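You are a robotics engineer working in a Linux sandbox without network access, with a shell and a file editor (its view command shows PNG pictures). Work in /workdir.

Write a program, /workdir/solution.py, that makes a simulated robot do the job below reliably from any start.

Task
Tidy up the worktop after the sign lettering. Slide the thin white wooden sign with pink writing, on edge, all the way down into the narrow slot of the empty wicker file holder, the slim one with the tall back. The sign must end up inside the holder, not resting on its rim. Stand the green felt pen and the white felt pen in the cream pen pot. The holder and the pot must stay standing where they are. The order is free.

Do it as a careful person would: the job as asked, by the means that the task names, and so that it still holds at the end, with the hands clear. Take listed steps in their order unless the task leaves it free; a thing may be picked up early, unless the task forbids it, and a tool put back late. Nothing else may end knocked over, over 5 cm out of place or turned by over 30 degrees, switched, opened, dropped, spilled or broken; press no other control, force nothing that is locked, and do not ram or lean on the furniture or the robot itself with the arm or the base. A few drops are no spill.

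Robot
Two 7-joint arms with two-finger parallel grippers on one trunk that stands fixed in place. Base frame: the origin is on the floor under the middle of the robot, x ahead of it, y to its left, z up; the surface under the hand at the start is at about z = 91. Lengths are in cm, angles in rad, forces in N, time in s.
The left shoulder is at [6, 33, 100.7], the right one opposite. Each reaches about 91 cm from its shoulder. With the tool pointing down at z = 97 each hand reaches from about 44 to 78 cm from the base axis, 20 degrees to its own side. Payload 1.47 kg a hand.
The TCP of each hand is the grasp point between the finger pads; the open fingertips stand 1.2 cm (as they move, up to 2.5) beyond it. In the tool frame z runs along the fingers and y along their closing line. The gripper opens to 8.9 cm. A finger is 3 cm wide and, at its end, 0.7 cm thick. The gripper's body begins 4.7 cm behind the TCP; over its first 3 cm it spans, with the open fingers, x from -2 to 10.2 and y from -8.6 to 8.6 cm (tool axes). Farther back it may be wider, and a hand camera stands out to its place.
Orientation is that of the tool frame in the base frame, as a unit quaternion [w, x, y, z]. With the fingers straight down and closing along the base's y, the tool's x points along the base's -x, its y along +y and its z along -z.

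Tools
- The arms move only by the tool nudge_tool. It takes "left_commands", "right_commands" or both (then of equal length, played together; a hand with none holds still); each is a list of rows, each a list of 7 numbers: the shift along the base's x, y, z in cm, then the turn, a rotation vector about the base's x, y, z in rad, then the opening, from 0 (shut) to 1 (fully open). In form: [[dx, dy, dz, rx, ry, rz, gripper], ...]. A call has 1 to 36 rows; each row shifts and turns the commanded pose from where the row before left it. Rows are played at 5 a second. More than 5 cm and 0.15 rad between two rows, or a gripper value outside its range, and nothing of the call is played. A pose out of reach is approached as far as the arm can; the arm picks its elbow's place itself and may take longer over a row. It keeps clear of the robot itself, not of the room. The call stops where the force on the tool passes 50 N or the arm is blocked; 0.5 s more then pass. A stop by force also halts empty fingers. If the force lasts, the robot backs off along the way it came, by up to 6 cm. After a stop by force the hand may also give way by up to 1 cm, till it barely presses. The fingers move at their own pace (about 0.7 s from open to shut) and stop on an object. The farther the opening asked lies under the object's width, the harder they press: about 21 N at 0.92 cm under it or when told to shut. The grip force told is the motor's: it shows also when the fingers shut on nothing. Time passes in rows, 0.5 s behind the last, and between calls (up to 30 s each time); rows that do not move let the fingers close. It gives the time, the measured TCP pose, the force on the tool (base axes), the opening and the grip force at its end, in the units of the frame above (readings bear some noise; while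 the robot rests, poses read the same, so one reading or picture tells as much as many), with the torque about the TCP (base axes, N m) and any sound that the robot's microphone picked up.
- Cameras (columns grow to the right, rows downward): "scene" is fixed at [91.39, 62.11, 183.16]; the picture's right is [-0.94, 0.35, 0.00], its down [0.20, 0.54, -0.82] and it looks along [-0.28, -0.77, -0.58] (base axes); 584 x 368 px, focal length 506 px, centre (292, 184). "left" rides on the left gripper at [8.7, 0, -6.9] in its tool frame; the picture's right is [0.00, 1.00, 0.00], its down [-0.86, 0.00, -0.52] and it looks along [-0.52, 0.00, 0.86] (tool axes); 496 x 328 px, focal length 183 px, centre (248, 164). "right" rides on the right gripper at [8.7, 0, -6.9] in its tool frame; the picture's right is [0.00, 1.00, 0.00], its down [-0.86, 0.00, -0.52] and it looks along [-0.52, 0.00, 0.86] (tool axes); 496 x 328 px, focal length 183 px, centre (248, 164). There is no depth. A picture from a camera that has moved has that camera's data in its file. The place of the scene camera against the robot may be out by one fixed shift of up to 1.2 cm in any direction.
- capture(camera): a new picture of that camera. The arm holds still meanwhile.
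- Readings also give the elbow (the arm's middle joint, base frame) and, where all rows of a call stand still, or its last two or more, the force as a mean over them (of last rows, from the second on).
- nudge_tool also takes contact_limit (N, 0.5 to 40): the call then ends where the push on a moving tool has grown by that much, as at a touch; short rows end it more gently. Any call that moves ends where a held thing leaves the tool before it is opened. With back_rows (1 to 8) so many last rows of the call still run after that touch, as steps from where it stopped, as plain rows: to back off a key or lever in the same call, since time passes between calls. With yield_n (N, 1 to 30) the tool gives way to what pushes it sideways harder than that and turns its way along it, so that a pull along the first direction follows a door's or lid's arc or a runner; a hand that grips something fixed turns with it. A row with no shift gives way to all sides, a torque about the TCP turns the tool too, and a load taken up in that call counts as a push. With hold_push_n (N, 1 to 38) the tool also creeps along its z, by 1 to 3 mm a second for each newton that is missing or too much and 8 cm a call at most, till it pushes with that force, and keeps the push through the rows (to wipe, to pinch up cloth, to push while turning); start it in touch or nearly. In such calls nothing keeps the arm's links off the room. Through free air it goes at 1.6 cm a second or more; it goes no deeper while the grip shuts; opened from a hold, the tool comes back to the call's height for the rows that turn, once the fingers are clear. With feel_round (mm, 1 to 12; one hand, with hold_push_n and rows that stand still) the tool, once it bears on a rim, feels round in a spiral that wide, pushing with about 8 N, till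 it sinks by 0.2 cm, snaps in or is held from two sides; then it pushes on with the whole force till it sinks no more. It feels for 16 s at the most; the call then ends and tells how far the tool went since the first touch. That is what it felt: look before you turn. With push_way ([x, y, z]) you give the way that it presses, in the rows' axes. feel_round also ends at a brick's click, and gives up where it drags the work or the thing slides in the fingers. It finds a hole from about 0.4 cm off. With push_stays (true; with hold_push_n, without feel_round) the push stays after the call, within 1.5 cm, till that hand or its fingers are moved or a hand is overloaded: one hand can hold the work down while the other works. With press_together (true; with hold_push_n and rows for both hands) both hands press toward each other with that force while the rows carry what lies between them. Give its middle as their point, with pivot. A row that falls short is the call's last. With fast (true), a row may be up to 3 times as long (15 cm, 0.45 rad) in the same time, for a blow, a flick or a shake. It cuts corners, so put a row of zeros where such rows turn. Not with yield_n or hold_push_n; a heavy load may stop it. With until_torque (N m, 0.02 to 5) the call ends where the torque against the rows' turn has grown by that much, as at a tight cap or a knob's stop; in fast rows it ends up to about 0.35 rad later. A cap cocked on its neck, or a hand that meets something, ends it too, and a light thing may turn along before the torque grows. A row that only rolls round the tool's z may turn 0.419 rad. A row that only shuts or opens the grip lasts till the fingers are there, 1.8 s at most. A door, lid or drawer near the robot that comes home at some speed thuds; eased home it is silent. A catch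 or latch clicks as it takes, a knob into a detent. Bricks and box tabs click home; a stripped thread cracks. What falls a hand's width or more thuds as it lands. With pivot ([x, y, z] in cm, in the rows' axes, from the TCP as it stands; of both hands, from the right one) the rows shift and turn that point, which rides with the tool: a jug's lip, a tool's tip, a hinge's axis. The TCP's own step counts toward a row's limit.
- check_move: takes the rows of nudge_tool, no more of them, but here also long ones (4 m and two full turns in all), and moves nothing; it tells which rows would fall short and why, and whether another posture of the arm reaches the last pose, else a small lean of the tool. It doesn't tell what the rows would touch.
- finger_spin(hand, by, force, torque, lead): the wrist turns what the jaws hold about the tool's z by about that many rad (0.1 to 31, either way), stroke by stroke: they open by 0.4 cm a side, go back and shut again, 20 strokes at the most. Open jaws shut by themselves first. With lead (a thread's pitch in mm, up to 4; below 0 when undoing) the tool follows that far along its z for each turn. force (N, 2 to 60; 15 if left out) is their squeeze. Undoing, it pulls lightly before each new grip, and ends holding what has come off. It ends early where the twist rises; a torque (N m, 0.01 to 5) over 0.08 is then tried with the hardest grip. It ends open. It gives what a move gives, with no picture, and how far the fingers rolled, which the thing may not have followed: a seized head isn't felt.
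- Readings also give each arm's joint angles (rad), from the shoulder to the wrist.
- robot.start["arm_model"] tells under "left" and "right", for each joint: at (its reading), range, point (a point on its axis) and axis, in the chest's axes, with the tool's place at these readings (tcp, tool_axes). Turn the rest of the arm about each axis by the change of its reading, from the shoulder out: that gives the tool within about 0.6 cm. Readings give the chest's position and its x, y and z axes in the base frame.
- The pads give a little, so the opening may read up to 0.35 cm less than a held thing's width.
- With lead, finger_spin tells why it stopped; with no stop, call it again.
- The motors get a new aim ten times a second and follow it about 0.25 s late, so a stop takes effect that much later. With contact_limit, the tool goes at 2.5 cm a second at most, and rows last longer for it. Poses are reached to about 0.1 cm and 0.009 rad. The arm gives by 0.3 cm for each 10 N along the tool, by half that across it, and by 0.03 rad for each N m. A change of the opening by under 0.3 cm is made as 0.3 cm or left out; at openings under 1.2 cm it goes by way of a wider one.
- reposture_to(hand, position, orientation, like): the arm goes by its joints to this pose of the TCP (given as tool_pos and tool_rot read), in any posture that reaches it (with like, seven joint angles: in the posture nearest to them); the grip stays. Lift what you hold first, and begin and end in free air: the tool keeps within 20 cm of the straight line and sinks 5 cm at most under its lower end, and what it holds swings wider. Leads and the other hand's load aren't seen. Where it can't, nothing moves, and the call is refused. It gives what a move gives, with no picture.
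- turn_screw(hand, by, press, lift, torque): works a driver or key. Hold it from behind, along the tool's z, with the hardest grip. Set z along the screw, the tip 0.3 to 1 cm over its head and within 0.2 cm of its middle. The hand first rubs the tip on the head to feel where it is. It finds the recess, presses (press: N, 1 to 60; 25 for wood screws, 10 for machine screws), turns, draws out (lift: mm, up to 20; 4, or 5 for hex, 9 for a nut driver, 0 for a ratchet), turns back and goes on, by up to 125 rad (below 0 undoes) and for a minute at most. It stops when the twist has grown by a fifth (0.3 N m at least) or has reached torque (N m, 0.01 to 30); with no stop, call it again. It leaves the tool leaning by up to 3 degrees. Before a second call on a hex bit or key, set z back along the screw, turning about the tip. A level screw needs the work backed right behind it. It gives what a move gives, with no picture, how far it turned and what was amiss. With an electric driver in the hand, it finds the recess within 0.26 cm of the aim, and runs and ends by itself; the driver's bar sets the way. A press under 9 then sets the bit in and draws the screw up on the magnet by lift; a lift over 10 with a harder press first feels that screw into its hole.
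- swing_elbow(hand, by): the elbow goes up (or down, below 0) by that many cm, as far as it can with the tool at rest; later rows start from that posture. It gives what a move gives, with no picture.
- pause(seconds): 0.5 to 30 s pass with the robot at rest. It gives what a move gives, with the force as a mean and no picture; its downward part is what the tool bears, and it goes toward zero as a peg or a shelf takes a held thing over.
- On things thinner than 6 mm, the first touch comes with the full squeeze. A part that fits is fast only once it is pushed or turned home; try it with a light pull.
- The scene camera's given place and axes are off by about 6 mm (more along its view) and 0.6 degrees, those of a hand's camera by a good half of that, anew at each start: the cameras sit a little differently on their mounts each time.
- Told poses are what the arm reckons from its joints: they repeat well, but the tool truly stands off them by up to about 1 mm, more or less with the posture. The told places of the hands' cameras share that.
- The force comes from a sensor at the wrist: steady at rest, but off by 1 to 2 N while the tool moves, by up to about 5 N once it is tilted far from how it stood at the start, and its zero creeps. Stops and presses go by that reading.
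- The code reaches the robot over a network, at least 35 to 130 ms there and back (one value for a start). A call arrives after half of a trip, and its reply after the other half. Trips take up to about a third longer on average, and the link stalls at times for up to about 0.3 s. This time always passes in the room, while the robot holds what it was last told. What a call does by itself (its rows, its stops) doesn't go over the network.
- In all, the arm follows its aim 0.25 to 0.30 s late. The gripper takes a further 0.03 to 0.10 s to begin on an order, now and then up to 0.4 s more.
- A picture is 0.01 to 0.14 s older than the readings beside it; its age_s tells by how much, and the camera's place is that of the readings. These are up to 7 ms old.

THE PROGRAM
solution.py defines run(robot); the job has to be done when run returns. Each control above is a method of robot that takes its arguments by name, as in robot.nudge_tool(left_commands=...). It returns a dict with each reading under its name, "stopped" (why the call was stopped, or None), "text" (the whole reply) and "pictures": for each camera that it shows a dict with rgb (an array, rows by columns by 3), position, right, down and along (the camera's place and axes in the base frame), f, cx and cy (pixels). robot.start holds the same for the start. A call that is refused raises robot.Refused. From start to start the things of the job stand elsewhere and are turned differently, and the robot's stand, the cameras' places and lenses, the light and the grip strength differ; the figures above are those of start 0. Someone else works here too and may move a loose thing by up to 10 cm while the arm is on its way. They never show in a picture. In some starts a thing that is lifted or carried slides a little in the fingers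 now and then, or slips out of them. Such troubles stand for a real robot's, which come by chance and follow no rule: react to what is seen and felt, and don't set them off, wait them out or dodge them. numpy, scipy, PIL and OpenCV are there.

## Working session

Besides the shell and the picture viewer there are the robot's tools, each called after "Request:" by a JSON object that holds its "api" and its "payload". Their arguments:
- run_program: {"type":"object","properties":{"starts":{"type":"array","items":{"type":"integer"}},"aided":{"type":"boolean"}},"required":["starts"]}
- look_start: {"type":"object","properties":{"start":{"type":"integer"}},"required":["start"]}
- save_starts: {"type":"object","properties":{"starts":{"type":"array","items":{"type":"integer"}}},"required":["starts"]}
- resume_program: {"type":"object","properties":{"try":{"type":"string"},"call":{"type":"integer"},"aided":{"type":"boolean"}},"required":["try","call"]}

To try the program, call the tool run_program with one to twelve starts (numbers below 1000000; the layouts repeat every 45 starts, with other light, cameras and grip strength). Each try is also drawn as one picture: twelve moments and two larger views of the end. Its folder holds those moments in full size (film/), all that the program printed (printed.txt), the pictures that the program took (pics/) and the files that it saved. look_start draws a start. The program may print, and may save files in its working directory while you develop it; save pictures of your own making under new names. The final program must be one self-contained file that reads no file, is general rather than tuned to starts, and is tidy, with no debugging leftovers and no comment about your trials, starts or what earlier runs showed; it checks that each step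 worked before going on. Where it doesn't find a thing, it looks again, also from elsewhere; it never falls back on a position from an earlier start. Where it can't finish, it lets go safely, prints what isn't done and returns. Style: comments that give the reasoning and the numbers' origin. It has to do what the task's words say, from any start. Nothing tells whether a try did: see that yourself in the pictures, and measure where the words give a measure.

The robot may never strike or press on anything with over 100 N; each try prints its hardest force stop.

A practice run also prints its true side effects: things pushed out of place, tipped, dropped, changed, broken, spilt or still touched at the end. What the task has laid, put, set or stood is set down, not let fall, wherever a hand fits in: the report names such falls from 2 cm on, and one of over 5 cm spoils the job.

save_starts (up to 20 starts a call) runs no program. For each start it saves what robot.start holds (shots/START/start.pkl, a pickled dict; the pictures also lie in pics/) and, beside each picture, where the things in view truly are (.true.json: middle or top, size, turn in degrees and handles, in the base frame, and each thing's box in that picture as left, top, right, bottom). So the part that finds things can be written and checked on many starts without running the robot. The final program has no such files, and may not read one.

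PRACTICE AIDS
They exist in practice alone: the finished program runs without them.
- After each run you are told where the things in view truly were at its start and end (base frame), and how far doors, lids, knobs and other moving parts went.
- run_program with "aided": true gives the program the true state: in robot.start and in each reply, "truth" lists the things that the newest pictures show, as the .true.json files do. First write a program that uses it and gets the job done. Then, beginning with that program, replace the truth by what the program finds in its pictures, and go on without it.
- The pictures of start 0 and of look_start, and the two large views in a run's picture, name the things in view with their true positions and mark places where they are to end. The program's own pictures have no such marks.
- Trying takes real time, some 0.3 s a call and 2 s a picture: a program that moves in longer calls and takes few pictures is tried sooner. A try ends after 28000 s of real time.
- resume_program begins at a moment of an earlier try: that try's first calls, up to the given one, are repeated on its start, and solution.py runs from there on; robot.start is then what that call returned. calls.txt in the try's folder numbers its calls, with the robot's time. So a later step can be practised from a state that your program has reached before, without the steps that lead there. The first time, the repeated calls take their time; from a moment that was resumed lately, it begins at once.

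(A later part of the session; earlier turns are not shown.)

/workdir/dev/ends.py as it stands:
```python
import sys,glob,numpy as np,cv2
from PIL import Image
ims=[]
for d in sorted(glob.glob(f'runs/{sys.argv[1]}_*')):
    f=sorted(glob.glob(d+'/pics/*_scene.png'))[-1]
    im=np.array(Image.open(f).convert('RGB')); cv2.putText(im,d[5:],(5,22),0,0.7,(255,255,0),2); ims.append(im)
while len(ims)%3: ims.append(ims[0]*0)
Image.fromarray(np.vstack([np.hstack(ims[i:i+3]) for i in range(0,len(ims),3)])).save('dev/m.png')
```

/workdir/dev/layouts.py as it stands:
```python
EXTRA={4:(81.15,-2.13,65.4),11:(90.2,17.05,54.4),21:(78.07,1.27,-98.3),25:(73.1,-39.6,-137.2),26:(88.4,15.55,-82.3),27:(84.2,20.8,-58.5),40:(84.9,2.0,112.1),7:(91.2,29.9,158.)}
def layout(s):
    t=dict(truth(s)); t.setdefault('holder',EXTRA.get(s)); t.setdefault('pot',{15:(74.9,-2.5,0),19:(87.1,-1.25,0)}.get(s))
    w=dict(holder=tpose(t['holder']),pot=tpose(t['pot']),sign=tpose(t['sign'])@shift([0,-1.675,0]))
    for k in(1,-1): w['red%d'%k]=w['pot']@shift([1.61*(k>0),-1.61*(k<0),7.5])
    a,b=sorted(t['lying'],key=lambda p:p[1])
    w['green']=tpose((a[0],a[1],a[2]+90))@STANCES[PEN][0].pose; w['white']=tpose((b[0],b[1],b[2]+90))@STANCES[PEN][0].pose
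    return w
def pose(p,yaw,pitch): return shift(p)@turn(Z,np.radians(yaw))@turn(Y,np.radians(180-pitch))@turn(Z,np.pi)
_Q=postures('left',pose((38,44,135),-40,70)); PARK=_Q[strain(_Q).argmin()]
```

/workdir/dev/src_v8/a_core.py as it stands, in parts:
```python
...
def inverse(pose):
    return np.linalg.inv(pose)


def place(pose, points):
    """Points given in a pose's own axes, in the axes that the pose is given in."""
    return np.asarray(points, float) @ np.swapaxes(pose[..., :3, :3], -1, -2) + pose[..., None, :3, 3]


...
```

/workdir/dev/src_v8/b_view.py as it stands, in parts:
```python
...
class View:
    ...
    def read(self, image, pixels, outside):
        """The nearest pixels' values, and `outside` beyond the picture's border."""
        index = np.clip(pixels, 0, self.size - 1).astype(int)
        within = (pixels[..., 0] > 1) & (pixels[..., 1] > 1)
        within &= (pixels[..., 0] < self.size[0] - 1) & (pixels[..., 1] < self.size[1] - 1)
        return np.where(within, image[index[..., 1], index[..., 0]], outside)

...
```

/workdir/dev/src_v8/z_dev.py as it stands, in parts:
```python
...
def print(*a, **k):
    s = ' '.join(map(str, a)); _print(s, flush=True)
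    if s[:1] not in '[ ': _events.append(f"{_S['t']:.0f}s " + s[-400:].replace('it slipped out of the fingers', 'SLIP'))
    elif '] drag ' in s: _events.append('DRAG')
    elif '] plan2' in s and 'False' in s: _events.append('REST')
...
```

Request:
{"api": "run_program", "payload": {"starts": [3015,3017,3018,3019,3021,3022,3023,3026,3027,3028,3031,3032]}}

```text
start 3015: the program ran to its end; ended at 305 s after 250 calls; force stops 0; side effects: none; picture: runs/045_start3015/film.png
truly, at the start (base frame, cm): felt pen middle [38.5, -54.1, 91.5], turned -45.0 degrees; felt pen middle [38.8, -48.9, 91.5], turned -45.0 degrees; wooden plaque middle [53.0, -21.8, 98.7], turned 158.0 degrees; felt pen middle [53.4, -62.7, 98.5], turned -52.0 degrees
truly, at the end (base frame, cm): felt pen middle [56.1, -65.8, 98.4], turned -14.0 degrees; band pot top [54.4, -64.0, 91.4], turned -142.0 degrees; felt pen middle [56.5, -62.5, 98.4], turned -169.0 degrees; wooden plaque middle [85.5, -35.2, 99.3], turned 46.0 degrees; leaflet basket top [86.1, -36.6, 91.6], turned 129.0 degrees; felt pen middle [53.4, -62.7, 98.5], turned -52.0 degrees; felt pen middle [53.1, -65.0, 98.5], turned -52.0 degrees
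truly, parts that move: peninsula cupboard door turns from 0 (shut) to 88 (open) degrees: 0 at the start, 0 to 0 on the way, 0 at the end

start 3017: the program ran to its end; ended at 1024 s after 740 calls; force stops 0; side effects: none; picture: runs/045_start3017/film.png
truly, at the start (base frame, cm): felt pen middle [55.5, -16.0, 91.5], turned 0.0 degrees; band pot top [69.8, -0.3, 91.4], turned 153.0 degrees; felt pen middle [52.0, -12.1, 91.5], turned 0.0 degrees; wooden plaque middle [79.1, 29.5, 98.7], turned 123.0 degrees; leaflet basket top [53.9, 27.4, 91.6], turned -78.0 degrees; leaflet basket middle [53.9, 27.4, 105.8], turned -78.0 degrees; felt pen middle [68.4, 0.4, 98.5], turned -117.0 degrees; pen pot middle [69.8, -0.3, 96.0], turned 153.0 degrees; felt pen middle [70.5, 1.1, 98.5], turned -117.0 degrees
truly, at the end (base frame, cm): felt pen middle [69.8, -2.9, 98.4], turned 159.0 degrees; band pot top [69.8, -0.3, 91.4], turned 153.0 degrees; felt pen middle [72.3, -1.0, 98.4], turned -13.0 degrees; wooden plaque middle [51.9, 30.6, 99.1], turned 26.0 degrees; leaflet basket middle [54.3, 27.6, 105.8], turned -78.0 degrees
truly, parts that move: peninsula cupboard door turns from 0 (shut) to 88 (open) degrees: 0 at the start, 0 to 0 on the way, 0 at the end
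The green pen: the green pen does not show where it was.
The sign: it slipped out of the fingers.
The sign: it has slid in the fingers.
The sign: it has slid in the fingers.
The sign: it did not come to rest at the right depth.
In setting the sign aside: it did not come to rest at the right depth.
In setting the sign aside: it did not come to rest at the right depth.
In setting the sign aside: it did not come to rest at the right depth.
The sign: it did not come to rest at the right depth.
A lookout is left out: reposture_to was refused: it found no way there; nothing moved.
A lookout is left out: reposture_to was refused: it found no way there; nothing moved.
The sign: it did not come to rest at the right depth.
A lookout is left out: reposture_to was refused: it found no way there; nothing moved.
A lookout is left out: reposture_to was refused: it found no way there; nothing moved.
The sign: it did not come to rest at the right depth.

start 3018: the program ran to its end; ended at 1379 s after 871 calls; force stops 0; side effects: none; picture: runs/045_start3018/film.png
truly, at the start (base frame, cm): felt pen middle [60.5, -16.0, 91.5], turned 0.0 degrees; band pot top [78.8, -14.0, 91.4], turned -38.0 degrees; felt pen middle [57.0, -12.1, 91.5], turned 0.0 degrees; wooden plaque middle [66.3, 11.8, 98.7], turned 166.0 degrees; leaflet basket middle [48.5, 13.6, 105.8], turned -2.0 degrees
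truly, at the end (base frame, cm): felt pen middle [80.1, -11.8, 98.5], turned 78.0 degrees; band pot top [78.8, -14.0, 91.4], turned -38.0 degrees; felt pen middle [76.6, -12.8, 98.4], turned 106.0 degrees; wooden plaque middle [46.3, 12.8, 99.3], turned 99.0 degrees
truly, parts that move: peninsula cupboard door turns from 0 (shut) to 88 (open) degrees: 0 at the start, 0 to 0 on the way, 0 at the end
The sign: it slipped out of the fingers.
The sign: it slipped out of the fingers.
The sign: it slipped out of the fingers.
The sign: it slipped out of the fingers.
The sign: it slipped out of the fingers.
The sign: it slipped out of the fingers.

start 3019: the program ran to its end; ended at 347 s after 270 calls; force stops 0; side effects: none; picture: runs/045_start3019/film.png
truly, at the start (base frame, cm): felt pen middle [60.5, -21.0, 91.5], turned 0.0 degrees; band pot top [77.9, -17.7, 91.4], turned -6.0 degrees; felt pen middle [57.0, -17.1, 91.5], turned 0.0 degrees; wooden plaque middle [52.8, 22.4, 98.7], turned 139.0 degrees
truly, at the end (base frame, cm): felt pen middle [78.0, -15.1, 98.5], turned 120.0 degrees; band pot top [77.9, -17.7, 91.4], turned -6.0 degrees; felt pen middle [75.4, -17.8, 98.4], turned 125.0 degrees; wooden plaque middle [80.5, -4.4, 99.3], turned 148.0 degrees
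truly, parts that move: peninsula cupboard door turns from 0 (shut) to 88 (open) degrees: 0 at the start, 0 to 0 on the way, 0 at the end

start 3021: the program ran to its end; ended at 337 s after 261 calls; force stops 0; side effects: none; picture: runs/045_start3021/film.png
truly, at the start (base frame, cm): felt pen middle [55.5, -16.0, 91.5], turned 0.0 degrees; band pot top [82.0, -3.0, 91.4], turned 77.0 degrees; felt pen middle [52.0, -12.1, 91.5], turned 0.0 degrees; wooden plaque middle [77.6, 24.0, 98.7], turned 125.0 degrees; leaflet basket top [53.0, 13.2, 91.6], turned -42.0 degrees; leaflet basket middle [53.0, 13.2, 105.8], turned -42.0 degrees
truly, at the end (base frame, cm): felt pen middle [82.0, -5.6, 98.5], turned 108.0 degrees; band pot top [82.0, -3.0, 91.4], turned 77.0 degrees; felt pen middle [79.4, -3.1, 98.4], turned 125.0 degrees; wooden plaque middle [53.8, 11.4, 99.3], turned -139.0 degrees; leaflet basket top [53.0, 13.2, 91.6], turned -42.0 degrees
truly, parts that move: peninsula cupboard door turns from 0 (shut) to 88 (open) degrees: 0 at the start, 0 to 0 on the way, 0 at the end

start 3022: the program ran to its end; ended at 669 s after 522 calls; force stops 0; side effects: none; picture: runs/045_start3022/film.png
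truly, at the start (base frame, cm): felt pen middle [60.5, -11.0, 91.5], turned 0.0 degrees; band pot top [81.8, 8.7, 91.4], turned 104.0 degrees; felt pen middle [57.0, -7.1, 91.5], turned 0.0 degrees; wooden plaque middle [51.1, 22.3, 98.7], turned 62.0 degrees
truly, at the end (base frame, cm): felt pen middle [82.4, 6.1, 98.5], turned 79.0 degrees; band pot top [81.8, 8.7, 91.4], turned 104.0 degrees; felt pen middle [79.5, 7.4, 98.5], turned 124.0 degrees; wooden plaque middle [89.9, 31.5, 99.3], turned 61.0 degrees; leaflet basket top [90.9, 30.3, 91.6], turned 158.0 degrees
truly, parts that move: peninsula cupboard door turns from 0 (shut) to 88 (open) degrees: 0 at the start, 0 to 0 on the way, 0 at the end
The white pen: it slipped out of the fingers.
The white pen: it slipped out of the fingers.
The white pen: it slipped out of the fingers.
The sign: it slipped out of the fingers.

start 3023: the program ran to its end; ended at 339 s after 265 calls; force stops 0; side effects: none; picture: runs/045_start3023/film.png
truly, at the start (base frame, cm): felt pen middle [50.5, -26.0, 91.5], turned 0.0 degrees; band pot top [80.9, -21.0, 91.4], turned 112.0 degrees; felt pen middle [47.0, -22.1, 91.5], turned 0.0 degrees; wooden plaque middle [35.3, 18.1, 98.7], turned -144.0 degrees; leaflet basket top [71.5, 18.9, 91.6], turned -155.0 degrees; leaflet basket middle [71.5, 18.9, 105.8], turned -155.0 degrees
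truly, at the end (base frame, cm): felt pen middle [81.4, -23.4, 98.4], turned 77.0 degrees; band pot top [80.9, -21.0, 91.4], turned 112.0 degrees; felt pen middle [78.6, -22.2, 98.4], turned -96.0 degrees; wooden plaque middle [73.0, 19.6, 99.3], turned -81.0 degrees
truly, parts that move: peninsula cupboard door turns from 0 (shut) to 88 (open) degrees: 0 at the start, 0 to 0 on the way, 0 at the end

start 3026: the program ran to its end; ended at 599 s after 438 calls; force stops 0; side effects: none; picture: runs/045_start3026/film.png
truly, at the start (base frame, cm): felt pen middle [60.5, -16.0, 91.5], turned 0.0 degrees; band pot top [68.1, -7.3, 91.4], turned 160.0 degrees; felt pen middle [57.0, -12.1, 91.5], turned 0.0 degrees; wooden plaque middle [66.1, 24.0, 98.7], turned -147.0 degrees; leaflet basket top [90.2, 17.3, 91.6], turned 54.0 degrees; felt pen middle [66.6, -6.8, 98.5], turned -110.0 degrees; felt pen middle [68.6, -5.8, 98.5], turned -110.0 degrees; pen pot middle [68.1, -7.3, 96.0], turned 160.0 degrees
truly, at the end (base frame, cm): felt pen middle [70.6, -8.2, 98.5], turned 126.0 degrees; band pot top [68.1, -7.3, 91.4], turned 160.0 degrees; felt pen middle [67.7, -9.8, 98.4], turned 130.0 degrees; wooden plaque middle [88.3, 15.2, 99.1], turned 126.0 degrees
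truly, parts that move: peninsula cupboard door turns from 0 (shut) to 88 (open) degrees: 0 at the start, 0 to 0 on the way, 0 at the end
The sign: it was not found.
The sign: it was not found.

start 3027: the program ran to its end; ended at 436 s after 358 calls; force stops 0; side effects: none; picture: runs/045_start3027/film.png
truly, at the start (base frame, cm): felt pen middle [50.5, -26.0, 91.5], turned 0.0 degrees; band pot top [82.8, -13.7, 91.4], turned 96.0 degrees; felt pen middle [47.0, -22.1, 91.5], turned 0.0 degrees; wooden plaque middle [39.9, 20.0, 98.7], turned -122.0 degrees; leaflet basket middle [62.6, 6.7, 105.8], turned -68.0 degrees
truly, at the end (base frame, cm): felt pen middle [81.6, -16.0, 98.4], turned 98.0 degrees; band pot top [82.7, -13.7, 91.4], turned 96.0 degrees; felt pen middle [80.2, -13.6, 98.4], turned -171.0 degrees; wooden plaque middle [63.0, 5.0, 99.3], turned -144.0 degrees
truly, parts that move: peninsula cupboard door turns from 0 (shut) to 88 (open) degrees: 0 at the start, 0 to 0 on the way, 0 at the end
The white pen: it did not come to rest at the right depth.
The white pen: this grip does not serve to bring it there.

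start 3028: the program ran to its end; ended at 326 s after 264 calls; force stops 0; side effects: none; picture: runs/045_start3028/film.png
truly, at the start (base frame, cm): felt pen middle [55.5, -21.0, 91.5], turned 0.0 degrees; band pot top [77.8, -11.5, 91.4], turned -159.0 degrees; felt pen middle [52.0, -17.1, 91.5], turned 0.0 degrees; wooden plaque middle [42.1, 7.6, 98.7], turned -71.0 degrees; leaflet basket top [78.1, 16.2, 91.6], turned 136.0 degrees; leaflet basket middle [78.1, 16.2, 105.8], turned 136.0 degrees; felt pen middle [76.3, -12.1, 98.5], turned -69.0 degrees
truly, at the end (base frame, cm): felt pen middle [80.2, -12.3, 98.4], turned 146.0 degrees; band pot top [77.8, -11.5, 91.4], turned -159.0 degrees; felt pen middle [77.9, -14.3, 98.5], turned -11.0 degrees; wooden plaque middle [77.4, 17.4, 99.3], turned 52.0 degrees; leaflet basket top [78.1, 16.2, 91.6], turned 136.0 degrees
truly, parts that move: peninsula cupboard door turns from 0 (shut) to 88 (open) degrees: 0 at the start, 0 to 0 on the way, 0 at the end

start 3031: the program ran to its end; ended at 334 s after 256 calls; force stops 0; side effects: none; picture: runs/045_start3031/film.png
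truly, at the start (base frame, cm): felt pen middle [45.5, -21.0, 91.5], turned 0.0 degrees; band pot top [71.0, -11.7, 91.4], turned -150.0 degrees; felt pen middle [42.0, -17.1, 91.5], turned 0.0 degrees; wooden plaque middle [47.7, 21.5, 98.7], turned 16.0 degrees; leaflet basket top [47.7, 8.8, 91.6], turned 90.0 degrees; leaflet basket middle [47.7, 8.8, 105.8], turned 90.0 degrees; felt pen middle [69.6, -12.5, 98.5], turned -60.0 degrees; felt pen middle [70.2, -10.3, 98.5], turned -60.0 degrees; pen pot middle [71.0, -11.7, 96.0], turned -150.0 degrees
truly, at the end (base frame, cm): felt pen middle [73.4, -10.9, 98.5], turned 177.0 degrees; band pot top [71.0, -11.7, 91.4], turned -150.0 degrees; felt pen middle [72.3, -13.9, 98.4], turned -17.0 degrees; wooden plaque middle [48.4, 10.5, 99.3], turned -13.0 degrees; leaflet basket top [47.7, 8.8, 91.6], turned 90.0 degrees
truly, parts that move: peninsula cupboard door turns from 0 (shut) to 88 (open) degrees: 0 at the start, 0 to 0 on the way, 0 at the end

start 3032: the program ran to its end; ended at 327 s after 255 calls; force stops 0; side effects: none; picture: runs/045_start3032/film.png
truly, at the start (base frame, cm): felt pen middle [55.5, -11.0, 91.5], turned 0.0 degrees; felt pen middle [52.0, -7.1, 91.5], turned 0.0 degrees; wooden plaque middle [48.3, 39.9, 98.7], turned 10.0 degrees; leaflet basket top [54.0, 18.1, 91.6], turned -12.0 degrees; leaflet basket middle [54.0, 18.1, 105.8], turned -12.0 degrees
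truly, at the end (base frame, cm): felt pen middle [75.4, 11.3, 98.5], turned 166.0 degrees; band pot top [76.2, 13.8, 91.4], turned 69.0 degrees; felt pen middle [73.9, 13.3, 98.5], turned 105.0 degrees; wooden plaque middle [51.8, 17.4, 99.3], turned 92.0 degrees; leaflet basket top [54.0, 18.1, 91.6], turned -12.0 degrees; leaflet basket middle [54.0, 18.1, 105.8], turned -12.0 degrees
truly, parts that move: peninsula cupboard door turns from 0 (shut) to 88 (open) degrees: 0 at the start, 0 to 0 on the way, 0 at the end
```

```bash
cd /workdir; python dev/ends.py 045; python - <<'E'
exec(open('/workdir/dev/lib.py').read()); exec(open('/workdir/dev/layouts.py').read())
for s,p in {3015:(85.5,-35.2,99.3),3017:(51.9,30.6,99.1),3018:(46.3,12.8,99.3),3019:(80.5,-4.4,99.3),3021:(53.8,11.4,99.3),3022:(89.9,31.5,99.3),3023:(73,19.6,99.3),3026:(88.3,15.2,99.1),3027:(63,5,99.3),3028:(77.4,17.4,99.3),3031:(48.4,10.5,99.3),3032:(51.8,17.4,99.3)}.items():
    print(s,s%45,place(inverse(layout(s%45)['holder']),[p])[0])
E
```

```text
3015 0 [ 1.47 -0.41  8.3 ]
3017 2 [-3.55 -1.29  8.1 ]
3018 3 [-2.17 -0.88  8.3 ]
3019 4 [-2.33 -0.35  8.3 ]
3021 6 [ 1.8 -0.8  8.3]
3022 7 [ 1.8 -1.   8.3]
3023 8 [-1.66 -0.    8.3 ]
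3026 11 [-2.61  0.47  8.1 ]
3027 12 [ 1.73 -0.27  8.3 ]
3028 13 [ 1.34 -0.38  8.3 ]
3031 16 [ 1.7 -0.7  8.3]
3032 17 [-2.01 -1.14  8.3 ]
```

View /workdir/dev/m.png

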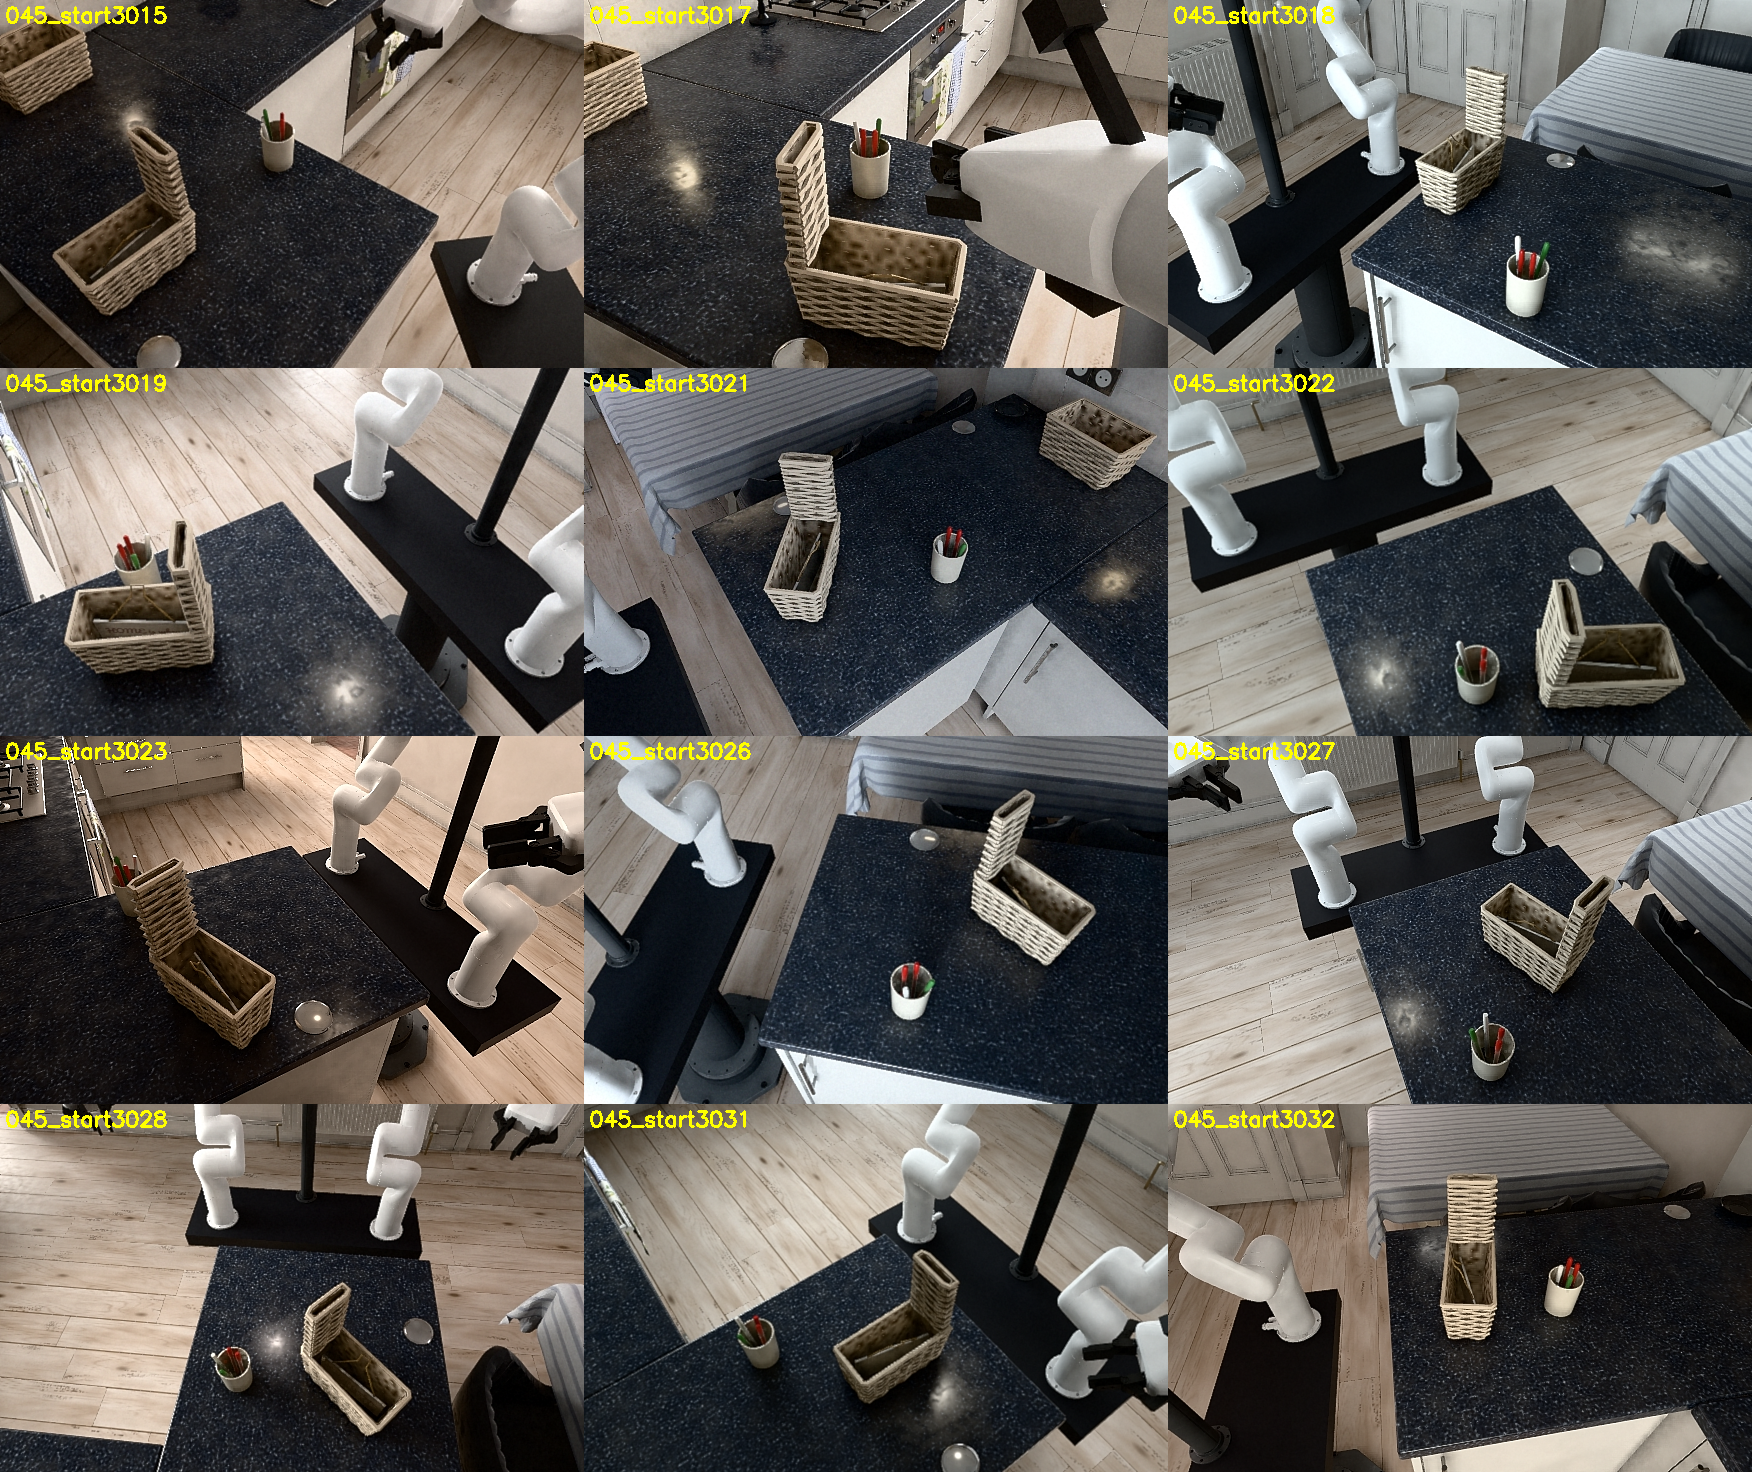

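```bash
cd /workdir; md5sum solution.py; wc -l solution.py; ls runs | tail -20; wc -l dev/src/*.py
```

```text
392d6e1ec9c1c7c1362f1e4cd30dd55a  solution.py
1724 solution.py
041_start2030
041_start2034
041_start2040
041_start2044
041_start2052
042_start2034
043_start2034
044_start2034
045_start3015
045_start3017
045_start3018
045_start3019
045_start3021
045_start3022
045_start3023
045_start3026
045_start3027
045_start3028
045_start3031
045_start3032
  265 dev/src/a_core.py
  119 dev/src/b_view.py
  246 dev/src/c_things.py
  310 dev/src/d_plan.py
   90 dev/src/e_robot.py
  283 dev/src/f_scene.py
  410 dev/src/g_job.py
   36 dev/src/x_survey.py
   62 dev/src/z_dev.py
 1821 total
```

```bash
cd /workdir; for s in 3017 3018 3026 3027 3022; do echo "=== $s"; cat runs/045_start$s/printed.txt; ls runs/045_start$s | head -20; done
```

```text
=== 3017
The green pen: the green pen does not show where it was.
The sign: it slipped out of the fingers.
The sign: it has slid in the fingers.
The sign: it has slid in the fingers.
The sign: it did not come to rest at the right depth.
In setting the sign aside: it did not come to rest at the right depth.
In setting the sign aside: it did not come to rest at the right depth.
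In setting the sign aside: it did not come to rest at the right depth.
The sign: it did not come to rest at the right depth.
A lookout is left out: reposture_to was refused: it found no way there; nothing moved.
A lookout is left out: reposture_to was refused: it found no way there; nothing moved.
The sign: it did not come to rest at the right depth.
A lookout is left out: reposture_to was refused: it found no way there; nothing moved.
A lookout is left out: reposture_to was refused: it found no way there; nothing moved.
The sign: it did not come to rest at the right depth.
calls.txt
film
film.png
pics
printed.txt
solution.py
=== 3018
The sign: it slipped out of the fingers.
The sign: it slipped out of the fingers.
The sign: it slipped out of the fingers.
The sign: it slipped out of the fingers.
The sign: it slipped out of the fingers.
The sign: it slipped out of the fingers.
calls.txt
film
film.png
pics
printed.txt
solution.py
=== 3026
The sign: it was not found.
The sign: it was not found.
calls.txt
film
film.png
pics
printed.txt
solution.py
=== 3027
The white pen: it did not come to rest at the right depth.
The white pen: this grip does not serve to bring it there.
calls.txt
film
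film.png
pics
printed.txt
solution.py
=== 3022
The white pen: it slipped out of the fingers.
The white pen: it slipped out of the fingers.
The white pen: it slipped out of the fingers.
The sign: it slipped out of the fingers.
calls.txt
film
film.png
pics
printed.txt
solution.py
```

```bash
cd /workdir; cat dev/src/g_job.py
```

```text
# ---------------------------------------------------------------- the job

def lookout(hand, x, y, z, yaw, pitch):
    """A tool pose `pitch` degrees up from straight down, camera on top; given for the left arm."""
    side = 1 if hand == "left" else -1
    return shift((x, side * y, z)) @ turn(Z, np.radians(side * yaw)) @ turn(Y, np.radians(180 - pitch)) @ turn(Z, np.pi)


# Lookouts high over the things: from the side, from the front, and from where an idle arm waits.
# Their turns differ widely, which the calibration needs.
PARK = (38, 44, 135, -40, 70)
LOOKOUTS = ((44, 24, 127, 90, 10), (48, 16, 132, 0, 55), PARK)
ELSEWHERE = ((64, 22, 134, -10, 45), (56, 42, 132, 10, 30), PARK)
WORKTOP = box(np.eye(4), (20, -200, 0), (200, 200, TOP))
UNSEEN = box(np.eye(4), (20, -200, 0), (200, 200, TOP + BACK_TOP))  # where anything might stand
TRIES = 20  # for each thing; being stuck counts as three


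class Job:
    def __init__(self, robot):
        self.arms, self.scene = Arms(robot), Scene()
        self.grips = {name: sign_grips() if name == "sign" else pen_grips(END_SPOTS + CARRY_SPOTS) for name in VESSELS}
        # For a pen that lies across the reach of a leaning hand.
        self.skew_grips = pen_grips([spot for spot in CARRY_SPOTS if abs(spot[1]) > 0.5], SKEWS)
        self.carried = self.grip = None  # name of the held thing, and the grip on it as last measured
        self.planned_cost = 0  # of the visit that the held thing was taken for
        self.balked = []  # places that a thing would not go down to

    # -------- moving and looking

    def obstacles(self, hand, without=(), parked=False):
        other = OTHER[hand]
        q = postures(other, lookout(other, *PARK))[0] if parked else self.arms.joints(other)
        return arm_boxes(other, q) + self.scene.boxes(without)

    def track(self):
        """Moves the carried thing's known pose along with the hand."""
        if self.arms.holding:
            self.scene.poses[self.carried] = self.arms.tool(self.arms.holding) @ inverse(self.grip.pose)

    def travel(self, hand, goal):
        """Takes an arm to a posture. A carried thing keeps low and well inside the worktop's edge, in case it slips."""
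        balls, without, load = hand_balls(self.arms.width(hand)), [], None
        if self.arms.holding == hand:
            load = thing_balls(shape_of(self.carried), inverse(self.grip.pose))
            balls, without = np.vstack([balls, load]), [self.carried]

        def toll(tools):
            if load is None:
                return np.zeros(len(tools))
            return 12 * self.scene.risk(place(tools, load[:, :3]).mean(1))

        floor = WORKTOP if "holder" in self.scene.poses else UNSEEN
        way = route(hand, self.arms.joints(hand), goal, balls, self.obstacles(hand, without) + [floor], toll)
        self.arms.along(hand, way)
        self.track()

    def go_to(self, hand, spot):
        pose = lookout(hand, *spot)
        if apart(self.arms.tool(hand), pose)[0] > 1:
            self.travel(hand, postures(hand, pose)[0])

    def tour(self, lookouts):
        """Pictures from each free hand at the lookouts, and from the scene camera; the arms end parked."""
        views = []
        for hand in sorted(HANDS, key=lambda h: abs(self.arms.tool(h)[Y, 3])):
            if hand == self.arms.holding:
                views.append(self.arms.view(hand))
                continue
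            for spot in lookouts:
                try:
                    self.go_to(hand, spot)
                    views.append(self.arms.view(hand))
                except Trouble as trouble:
                    print(f"A lookout is left out: {trouble}.")
        return views + [self.arms.view("scene")]

    def survey(self, views):
        """Finds everything in these pictures, and looks from elsewhere too if something does not show."""
        if self.scene.survey(views, self.arms.holding and self.carried):
            views = views + self.tour(ELSEWHERE)
            self.scene.survey(views, self.arms.holding and self.carried)

    def begin(self):
        """Lifts both hands over the things, calibrates the cameras and finds everything."""
        arms = self.arms
        views = [arms.view(name, picture) for name, picture in arms.robot.start["pictures"].items()]
        for hand in HANDS:
            tool = arms.tool(hand)
            arms.straight(hand, raised(tool, max(TOP + BACK_TOP + 5 - tool[Z, 3], 0)), 3)
            arms.set_fingers(hand, 0)
        views += self.tour(LOOKOUTS)
        speckles = calibrate(views, arms.mounts)
        self.survey(views)
        self.scene.map_worktop(speckles, views)

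    # -------- planning

    def ways(self, name, places, holds, taking):
        """The visits to the places for each (hand, grip) that has any."""
        obstacles = {hand: self.obstacles(hand, [name], parked=True) for hand in HANDS}
        found = {}
        for hand, grip in holds if places else ():
            hold, width = (grip.coming, grip.gaping) if taking else (grip.pose, grip.loose)
            if some := visits(hand, hold, places, hand_balls(width), obstacles[hand]):
                found[hand, grip] = some
        return found

    def holds(self, name):
        return list(itertools.product(HANDS, self.grips[name]))

    def goals(self, name):
        """The places for a thing in its vessel; those that it would not go down to cost more."""
        goals = self.scene.goals(name)
        for balked in self.balked:
            goals = [goal._replace(cost=goal.cost + 3 * np.allclose(goal.low, balked, atol=0.7)) for goal in goals]
        return goals

    def farsighted(self, name, takes, later, later_takes):
        """The move into a vessel that is easiest together with that of a later thing; None if there is none.

        A rough reckoning ranks the spots. For up to eight the later move is
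        planned in full, till even an easy one (of cost 3) would gain nothing.
        """
        goals = leaving_room(self.goals(name), later_takes, self.scene.boxes([name, later]))
        spots, after, best, least = {}, copy(self), None, np.inf
        for move in ranked(takes, self.ways(name, goals, takes, False)):
            spots.setdefault(tuple(move.put.place.low[:3, 3].round(2)), move)
        after.scene = deepcopy(self.scene)
        after.scene.stowed.add(name)
        for move in list(spots.values())[:8]:
            if move.cost + 3 < least:
                after.scene.poses[name] = move.put.place.low
                onward = after.direct(later, later_takes)
                if (total := move.cost + (onward.cost if onward else 20)) < least:
                    best, least = move, total
        return best

    def direct(self, name, takes):
        """The best move into the thing's vessel; None if there is none."""
        scene = self.scene
        for later in VESSELS.keys() & scene.poses.keys() - scene.stowed - {name}:
            if VESSELS[later] == VESSELS[name] and (later_takes := self.takes(later, scene.poses[later])):
                return self.farsighted(name, takes, later, later_takes)
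        return next(iter(ranked(takes, self.ways(name, self.goals(name), takes, False))), None)

    def plan(self, name, takes, indirect):
        """The best move into the thing's vessel, and True; None if there is none.

        If no grip serves at both ends and `indirect` allows it: the easiest move to a
        bare place from which another grip does, and False.
        """
        if move := self.direct(name, takes):
            return move, True
        puts = self.ways(name, self.goals(name), self.holds(name), False) if indirect and takes else {}
        for stance in STANCES[shape_of(name)][:3] if puts else ():
            found = []
            for rest in self.scene.rests(name, stance.pose):
                moves = ranked(takes, self.ways(name, [rest], takes, False))
                if moves and (onward := ranked(self.ways(name, lifts(shape_of(name), rest.low), puts, True), puts)):
                    found.append((moves[0].cost + onward[0].cost, moves[0]))
                    if len(found) == 8:
                        break
            if found:
                return min(found, key=lambda result: result[0])[1], False
        return None

    def takes(self, name, pose):
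        return self.ways(name, lifts(shape_of(name), pose), self.holds(name), True)

    def skew_takes(self, name):
        """The ways to take a pen with fingers that come askew, where it has room to turn."""
        boxes, balls, found = self.scene.boxes([name]), thing_balls(PEN, np.eye(4)), {}
        places = lifts(PEN, self.scene.poses[name])
        # The balls are 0.45 cm thicker than the pen, and a graze of 0.3 cm only pushes it aside.
        needed = min(room(places[0].low, balls, boxes), -0.45) - 0.3
        for grip in self.skew_grips:
            free = [lift for lift in places if room(lift.low @ grip.turning, balls, boxes).min() > needed]
            found.update(self.ways(name, free, [(hand, grip) for hand in HANDS], True))
        return found

    def plan_drag(self, name):
        """The hand, press and visit of the best drag after which there is a plan, or else of the best of all."""
        possible = []
        for drag in self.scene.drags(name):
            grips = presses(shape_of(name), drag.low, difference(drag.low, drag.high)[0])
            ways = self.ways(name, [drag], list(itertools.product(HANDS, grips)), True)
            if choices := [(hand, grip, visit) for hand, grip in ways for visit in ways[hand, grip]]:
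                possible.append(min(choices, key=lambda choice: choice[1].cost + choice[2].cost))
                if self.plan(name, self.takes(name, drag.high), True):
                    return possible[-1]
        if not possible:
            raise Stuck("the fingers can neither grip it nor drag it nearer")
        return possible[0]

    # -------- taking and putting

    def approach(self, name, hand, grip, visit):
        """Brings the fingers in front of a grip, looks once more, and returns the tool's pose for the grip."""
        self.scene.poses[name] = visit.place.low
        self.go_to(OTHER[hand], PARK)
        self.arms.set_fingers(hand, grip.gaping)
        self.travel(hand, visit.back)
        self.scene.confirm(name, self.arms.views())
        return self.scene.poses[name] @ grip.coming

    def drag(self, name):
        """Draws a lying thing that no grip serves for to a better place."""
        arms, (hand, grip, visit) = self.arms, self.plan_drag(name)
        goal, way = self.approach(name, hand, grip, visit), difference(visit.place.low, visit.place.high)[0]
        note('drag', name, self.scene.poses[name], way, goal)
        if not arms.straight(hand, raised(goal, 1), 0.8, 4):
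            arms.straight(hand, raised(goal, -1), 0.2, 3)
        if abs(arms.tool(hand)[Z, 3] - goal[Z, 3]) < 0.6:
            arms.wipe(hand, way)
            self.scene.poses[name] = shift(way) @ self.scene.poses[name]
        note('dragged', name, self.scene.poses[name], arms.readings[hand + '_contact_force'])
        arms.straight(hand, drawn_back(raised(arms.tool(hand), 1)), 0.8)

    def measure_hold(self, views):
        hand = self.arms.holding
        self.track()
        tool = self.arms.tool(hand)
        self.scene.confirm_hold(self.carried, views, tool @ shift((0, 0, fingertip(self.arms.width(hand)) - 1)))
        self.grip = self.grip.at(inverse(self.scene.poses[self.carried]) @ tool)

    def take(self, name, move):
        arms, scene, hand, grip = self.arms, self.scene, move.hand, move.grip
        goal = self.approach(name, hand, grip, move.take)
        try:
            if arms.straight(hand, goal @ shift((0, 0, -3))) or arms.straight(hand, goal, 0.5, 4):
                grip.cost += 1
                raise Trouble("the fingers met something on the way to it")
            scene.confirm(name, arms.views(), covered=True)  # someone may have moved it while the fingers came
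            arms.set_fingers(hand, 0)
            note('shut', name, arms.width(hand), arms.readings[hand + '_contact_force'])
            if arms.width(hand) < SHUT:
                scene.missed.append(scene.poses[name])
            if abs(arms.width(hand) - grip.held) > 0.23 + 0.1 * grip.held:
                grip.cost += 1
                raise Trouble(f"the fingers shut to {arms.width(hand):.1f} cm, not to {grip.held}")
        except Trouble:
            arms.set_fingers(hand, grip.gaping)
            arms.straight(hand, drawn_back(goal))
            raise
        arms.holding, self.carried, self.grip = hand, name, grip
        scene.handled.add(name)
        arms.straight(hand, raised(goal, LIFT), 0.8)

    def lower(self, goal):
        """Lowers the held thing toward a pose until it touches; tells how high above that pose it is then."""
        arms, hand = self.arms, self.arms.holding
        tool = goal @ self.grip.pose
        # The force reads up to 2 N wrong in motion, so the last stretch, with the finer limit, is slow.
        touched = arms.straight(hand, raised(tool, 0.7), 0.5, 2.5) or arms.straight(hand, raised(tool, -1.2), 0.12, 1.5)
        self.track()
        note('down', self.carried, touched, self.scene.poses[self.carried], arms.tool(hand)[:3, 3] - tool[:3, 3], arms.readings[hand + '_contact_force'])
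        return arms.tool(hand)[Z, 3] - tool[Z, 3] if touched else -np.inf

    def let_go(self):
        hand, self.arms.holding, self.carried = self.arms.holding, None, None
        self.scene.doubted.clear()
        self.arms.set_fingers(hand, self.grip.loose)
        self.arms.straight(hand, drawn_back(self.arms.tool(hand)), 0.8)

    def put(self, visit, vessel):
        """Sets the held thing down in a vessel, or on the worktop if that is None."""
        arms, scene, hand, name = self.arms, self.scene, self.arms.holding, self.carried
        self.travel(hand, visit.high)
        views, planned = arms.views(), self.grip.pose
        self.measure_hold(views)
        distance, angle = apart(planned, self.grip.pose)
        if distance > 2.5 or angle > 0.2:
            raise Trouble("it has slid in the fingers")
        moved = scene.confirm(vessel, views) if vessel else np.eye(4)
        high = moved @ visit.place.high @ self.grip.pose
        arms.straight(hand, high, 0.8)
        if apart(arms.tool(hand), high)[0] > 0.5:
            self.balked.append(visit.place.low)
            raise Trouble("the arm does not get over the place")
        height = self.lower(moved @ visit.place.low)
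        try:
            if abs(height) > 1:
                self.balked.append(visit.place.low)
                raise Trouble("it did not come to rest at the right depth")
            if vessel:  # on the worktop beside a vessel that has been moved, the touch would feel the same
                scene.confirm(vessel, arms.views())
        except Trouble:
            arms.straight(hand, high, 0.8)
            raise
        self.let_go()

    def stow(self, name, indirect):
        """Brings a thing one move nearer to its vessel, from the worktop or from the hand."""
        arms, scene = self.arms, self.scene
        if not arms.holding:
            if name not in scene.poses:
                raise Stuck("it was not found")
            plan = self.plan(name, self.takes(name, scene.poses[name]), indirect)
            if not plan and not indirect:
                raise Stuck("no grip serves to bring it there in one move")
            if not plan and shape_of(name) is PEN:
                plan = self.plan(name, self.skew_takes(name), True)
            if not plan:
                return self.drag(name)
            move = plan[0]
            self.planned_cost = move.put.cost
            note('plan', move.cost, move.hand, move.grip.held, move.grip.pose[:3, 2], move.take.back, move.put.high)
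            self.take(name, move)
        hand = arms.holding
        self.measure_hold(arms.views())
        plan = self.plan(name, {(hand, self.grip): [Visit(None, 0, arms.joints(hand), None)]}, True)
        # A pen that has swung in the fingers may reach only cramped places, where it would knock the others over.
        if not plan or (shape_of(name) is PEN and plan[0].put.cost > self.planned_cost + 3):
            raise Stuck("this grip does not serve to bring it there")
        move, final = plan
        note('plan2', move.cost, final, move.put.high, move.put.place.low[:3, 3])
        self.put(move.put, VESSELS[name] if final else None)
        if final:
            scene.stowed.add(name)

    def plan_aside(self):
        """A visit that sets the held thing on bare worktop, as nearly the way it rests as the grip allows; or None."""
        hand, name, shape = self.arms.holding, self.carried, shape_of(self.carried)
        balls = hand_balls(self.grip.loose)
        for share in (0, 0.15, 0.3, 0.5, 1):  # of the way from how it rests to how it hangs
            up = (1 - share) * STANCES[shape][0].pose[Z, :3] + share * self.scene.poses[name][Z, :3]
            stance = inverse(aim(NONE, up, (0.1, 1, 0)))
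            lowest = place(stance, np.concatenate(shape.corners))[:, Z].min()
            fingers = (place(stance @ self.grip.pose, balls[:, :3])[:, Z] - 1.2 * balls[:, 3]).min()
            for rest in self.scene.rests(name, raised(stance, -min(lowest, fingers))) if fingers > lowest - 0.8 else ():
                if ways := self.ways(name, [rest], [(hand, self.grip)], False):
                    return min(ways[hand, self.grip], key=lambda visit: visit.cost)
        return None

    def set_aside(self):
        """Empties the hand: on bare worktop if it can, or else straight down on what is below."""
        arms, name = self.arms, self.carried
        for _ in range(3):
            try:
                if arms.holding and (visit := self.plan_aside()):
                    self.put(visit, None)
            except Trouble as trouble:
                print(f"In setting the {name} aside: {trouble}.")
        if arms.holding:
            arms.straight(arms.holding, raised(arms.tool(arms.holding), -40), 0.5, 2.5)
            self.let_go()

    def recover(self, afresh):
        """After a trouble: lets things settle, gets the hands clear of them and looks at everything again.

        To begin `afresh`, what is still held is set aside first.
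        """
        arms, scene, name = self.arms, self.scene, self.carried
        arms.wait(1.5)
        self.track()
        if arms.holding and afresh:
            self.set_aside()
        for hand in HANDS:
            if hand != arms.holding and arms.tool(hand)[Z, 3] < TOP + 20:
                arms.straight(hand, raised(arms.tool(hand), LIFT), 0.8, 4)
        if name and not arms.holding:
            self.carried = None
            scene.poses.pop(name, None)
            scene.find(name, arms.views())  # so that the arms keep off it on their way
        self.survey(self.tour(LOOKOUTS))

    def work(self):
        """Stows the things in turn. One that gives trouble waits for the others, unless it is in the hand."""
        tries, troubles, stuck = Counter(), 0, False  # the troubles in a row, and the kind of the last
        while waiting := [name for name in VESSELS if name not in self.scene.stowed and tries[name] < TRIES]:
            name = self.carried if self.carried in waiting else min(waiting, key=tries.__getitem__)
            try:
                if troubles:
                    self.recover(afresh=stuck or troubles % 3 == 0 or self.carried != name)
                if name not in self.scene.stowed:
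                    self.stow(name, tries[name] > 0 or len(waiting) == 1)
                    self.survey(self.tour(LOOKOUTS))  # takes out of `stowed` what does not show in its vessel
                tries[name], troubles = tries[name] + 1, 0
            except Trouble as trouble:
                print(f"The {name}: {trouble}.")
                note('TROUBLE', name)
                stuck = isinstance(trouble, Stuck)
                tries[name], troubles = tries[name] + (3 if stuck else 1), troubles + 1

    def finish(self):
        """Leaves the hands empty and clear of the things."""
        for hand in sorted(HANDS, key=lambda hand: hand != self.arms.holding):
            try:
                self.set_aside()
                self.go_to(hand, PARK)
            except Trouble as trouble:
                print(f"In finishing: {trouble}.")


def run(robot):
    job = Job(robot)
    try:
        job.begin()
        job.work()
    except Trouble as trouble:
        print(f"Stopped: {trouble}.")
    finally:
        job.finish()
    for name, vessel in VESSELS.items():
        if name not in job.scene.stowed:
            print(f"Not done: the {name} was not seen to be in the {vessel}.")
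    note('RESULT', job.scene.stowed)
```

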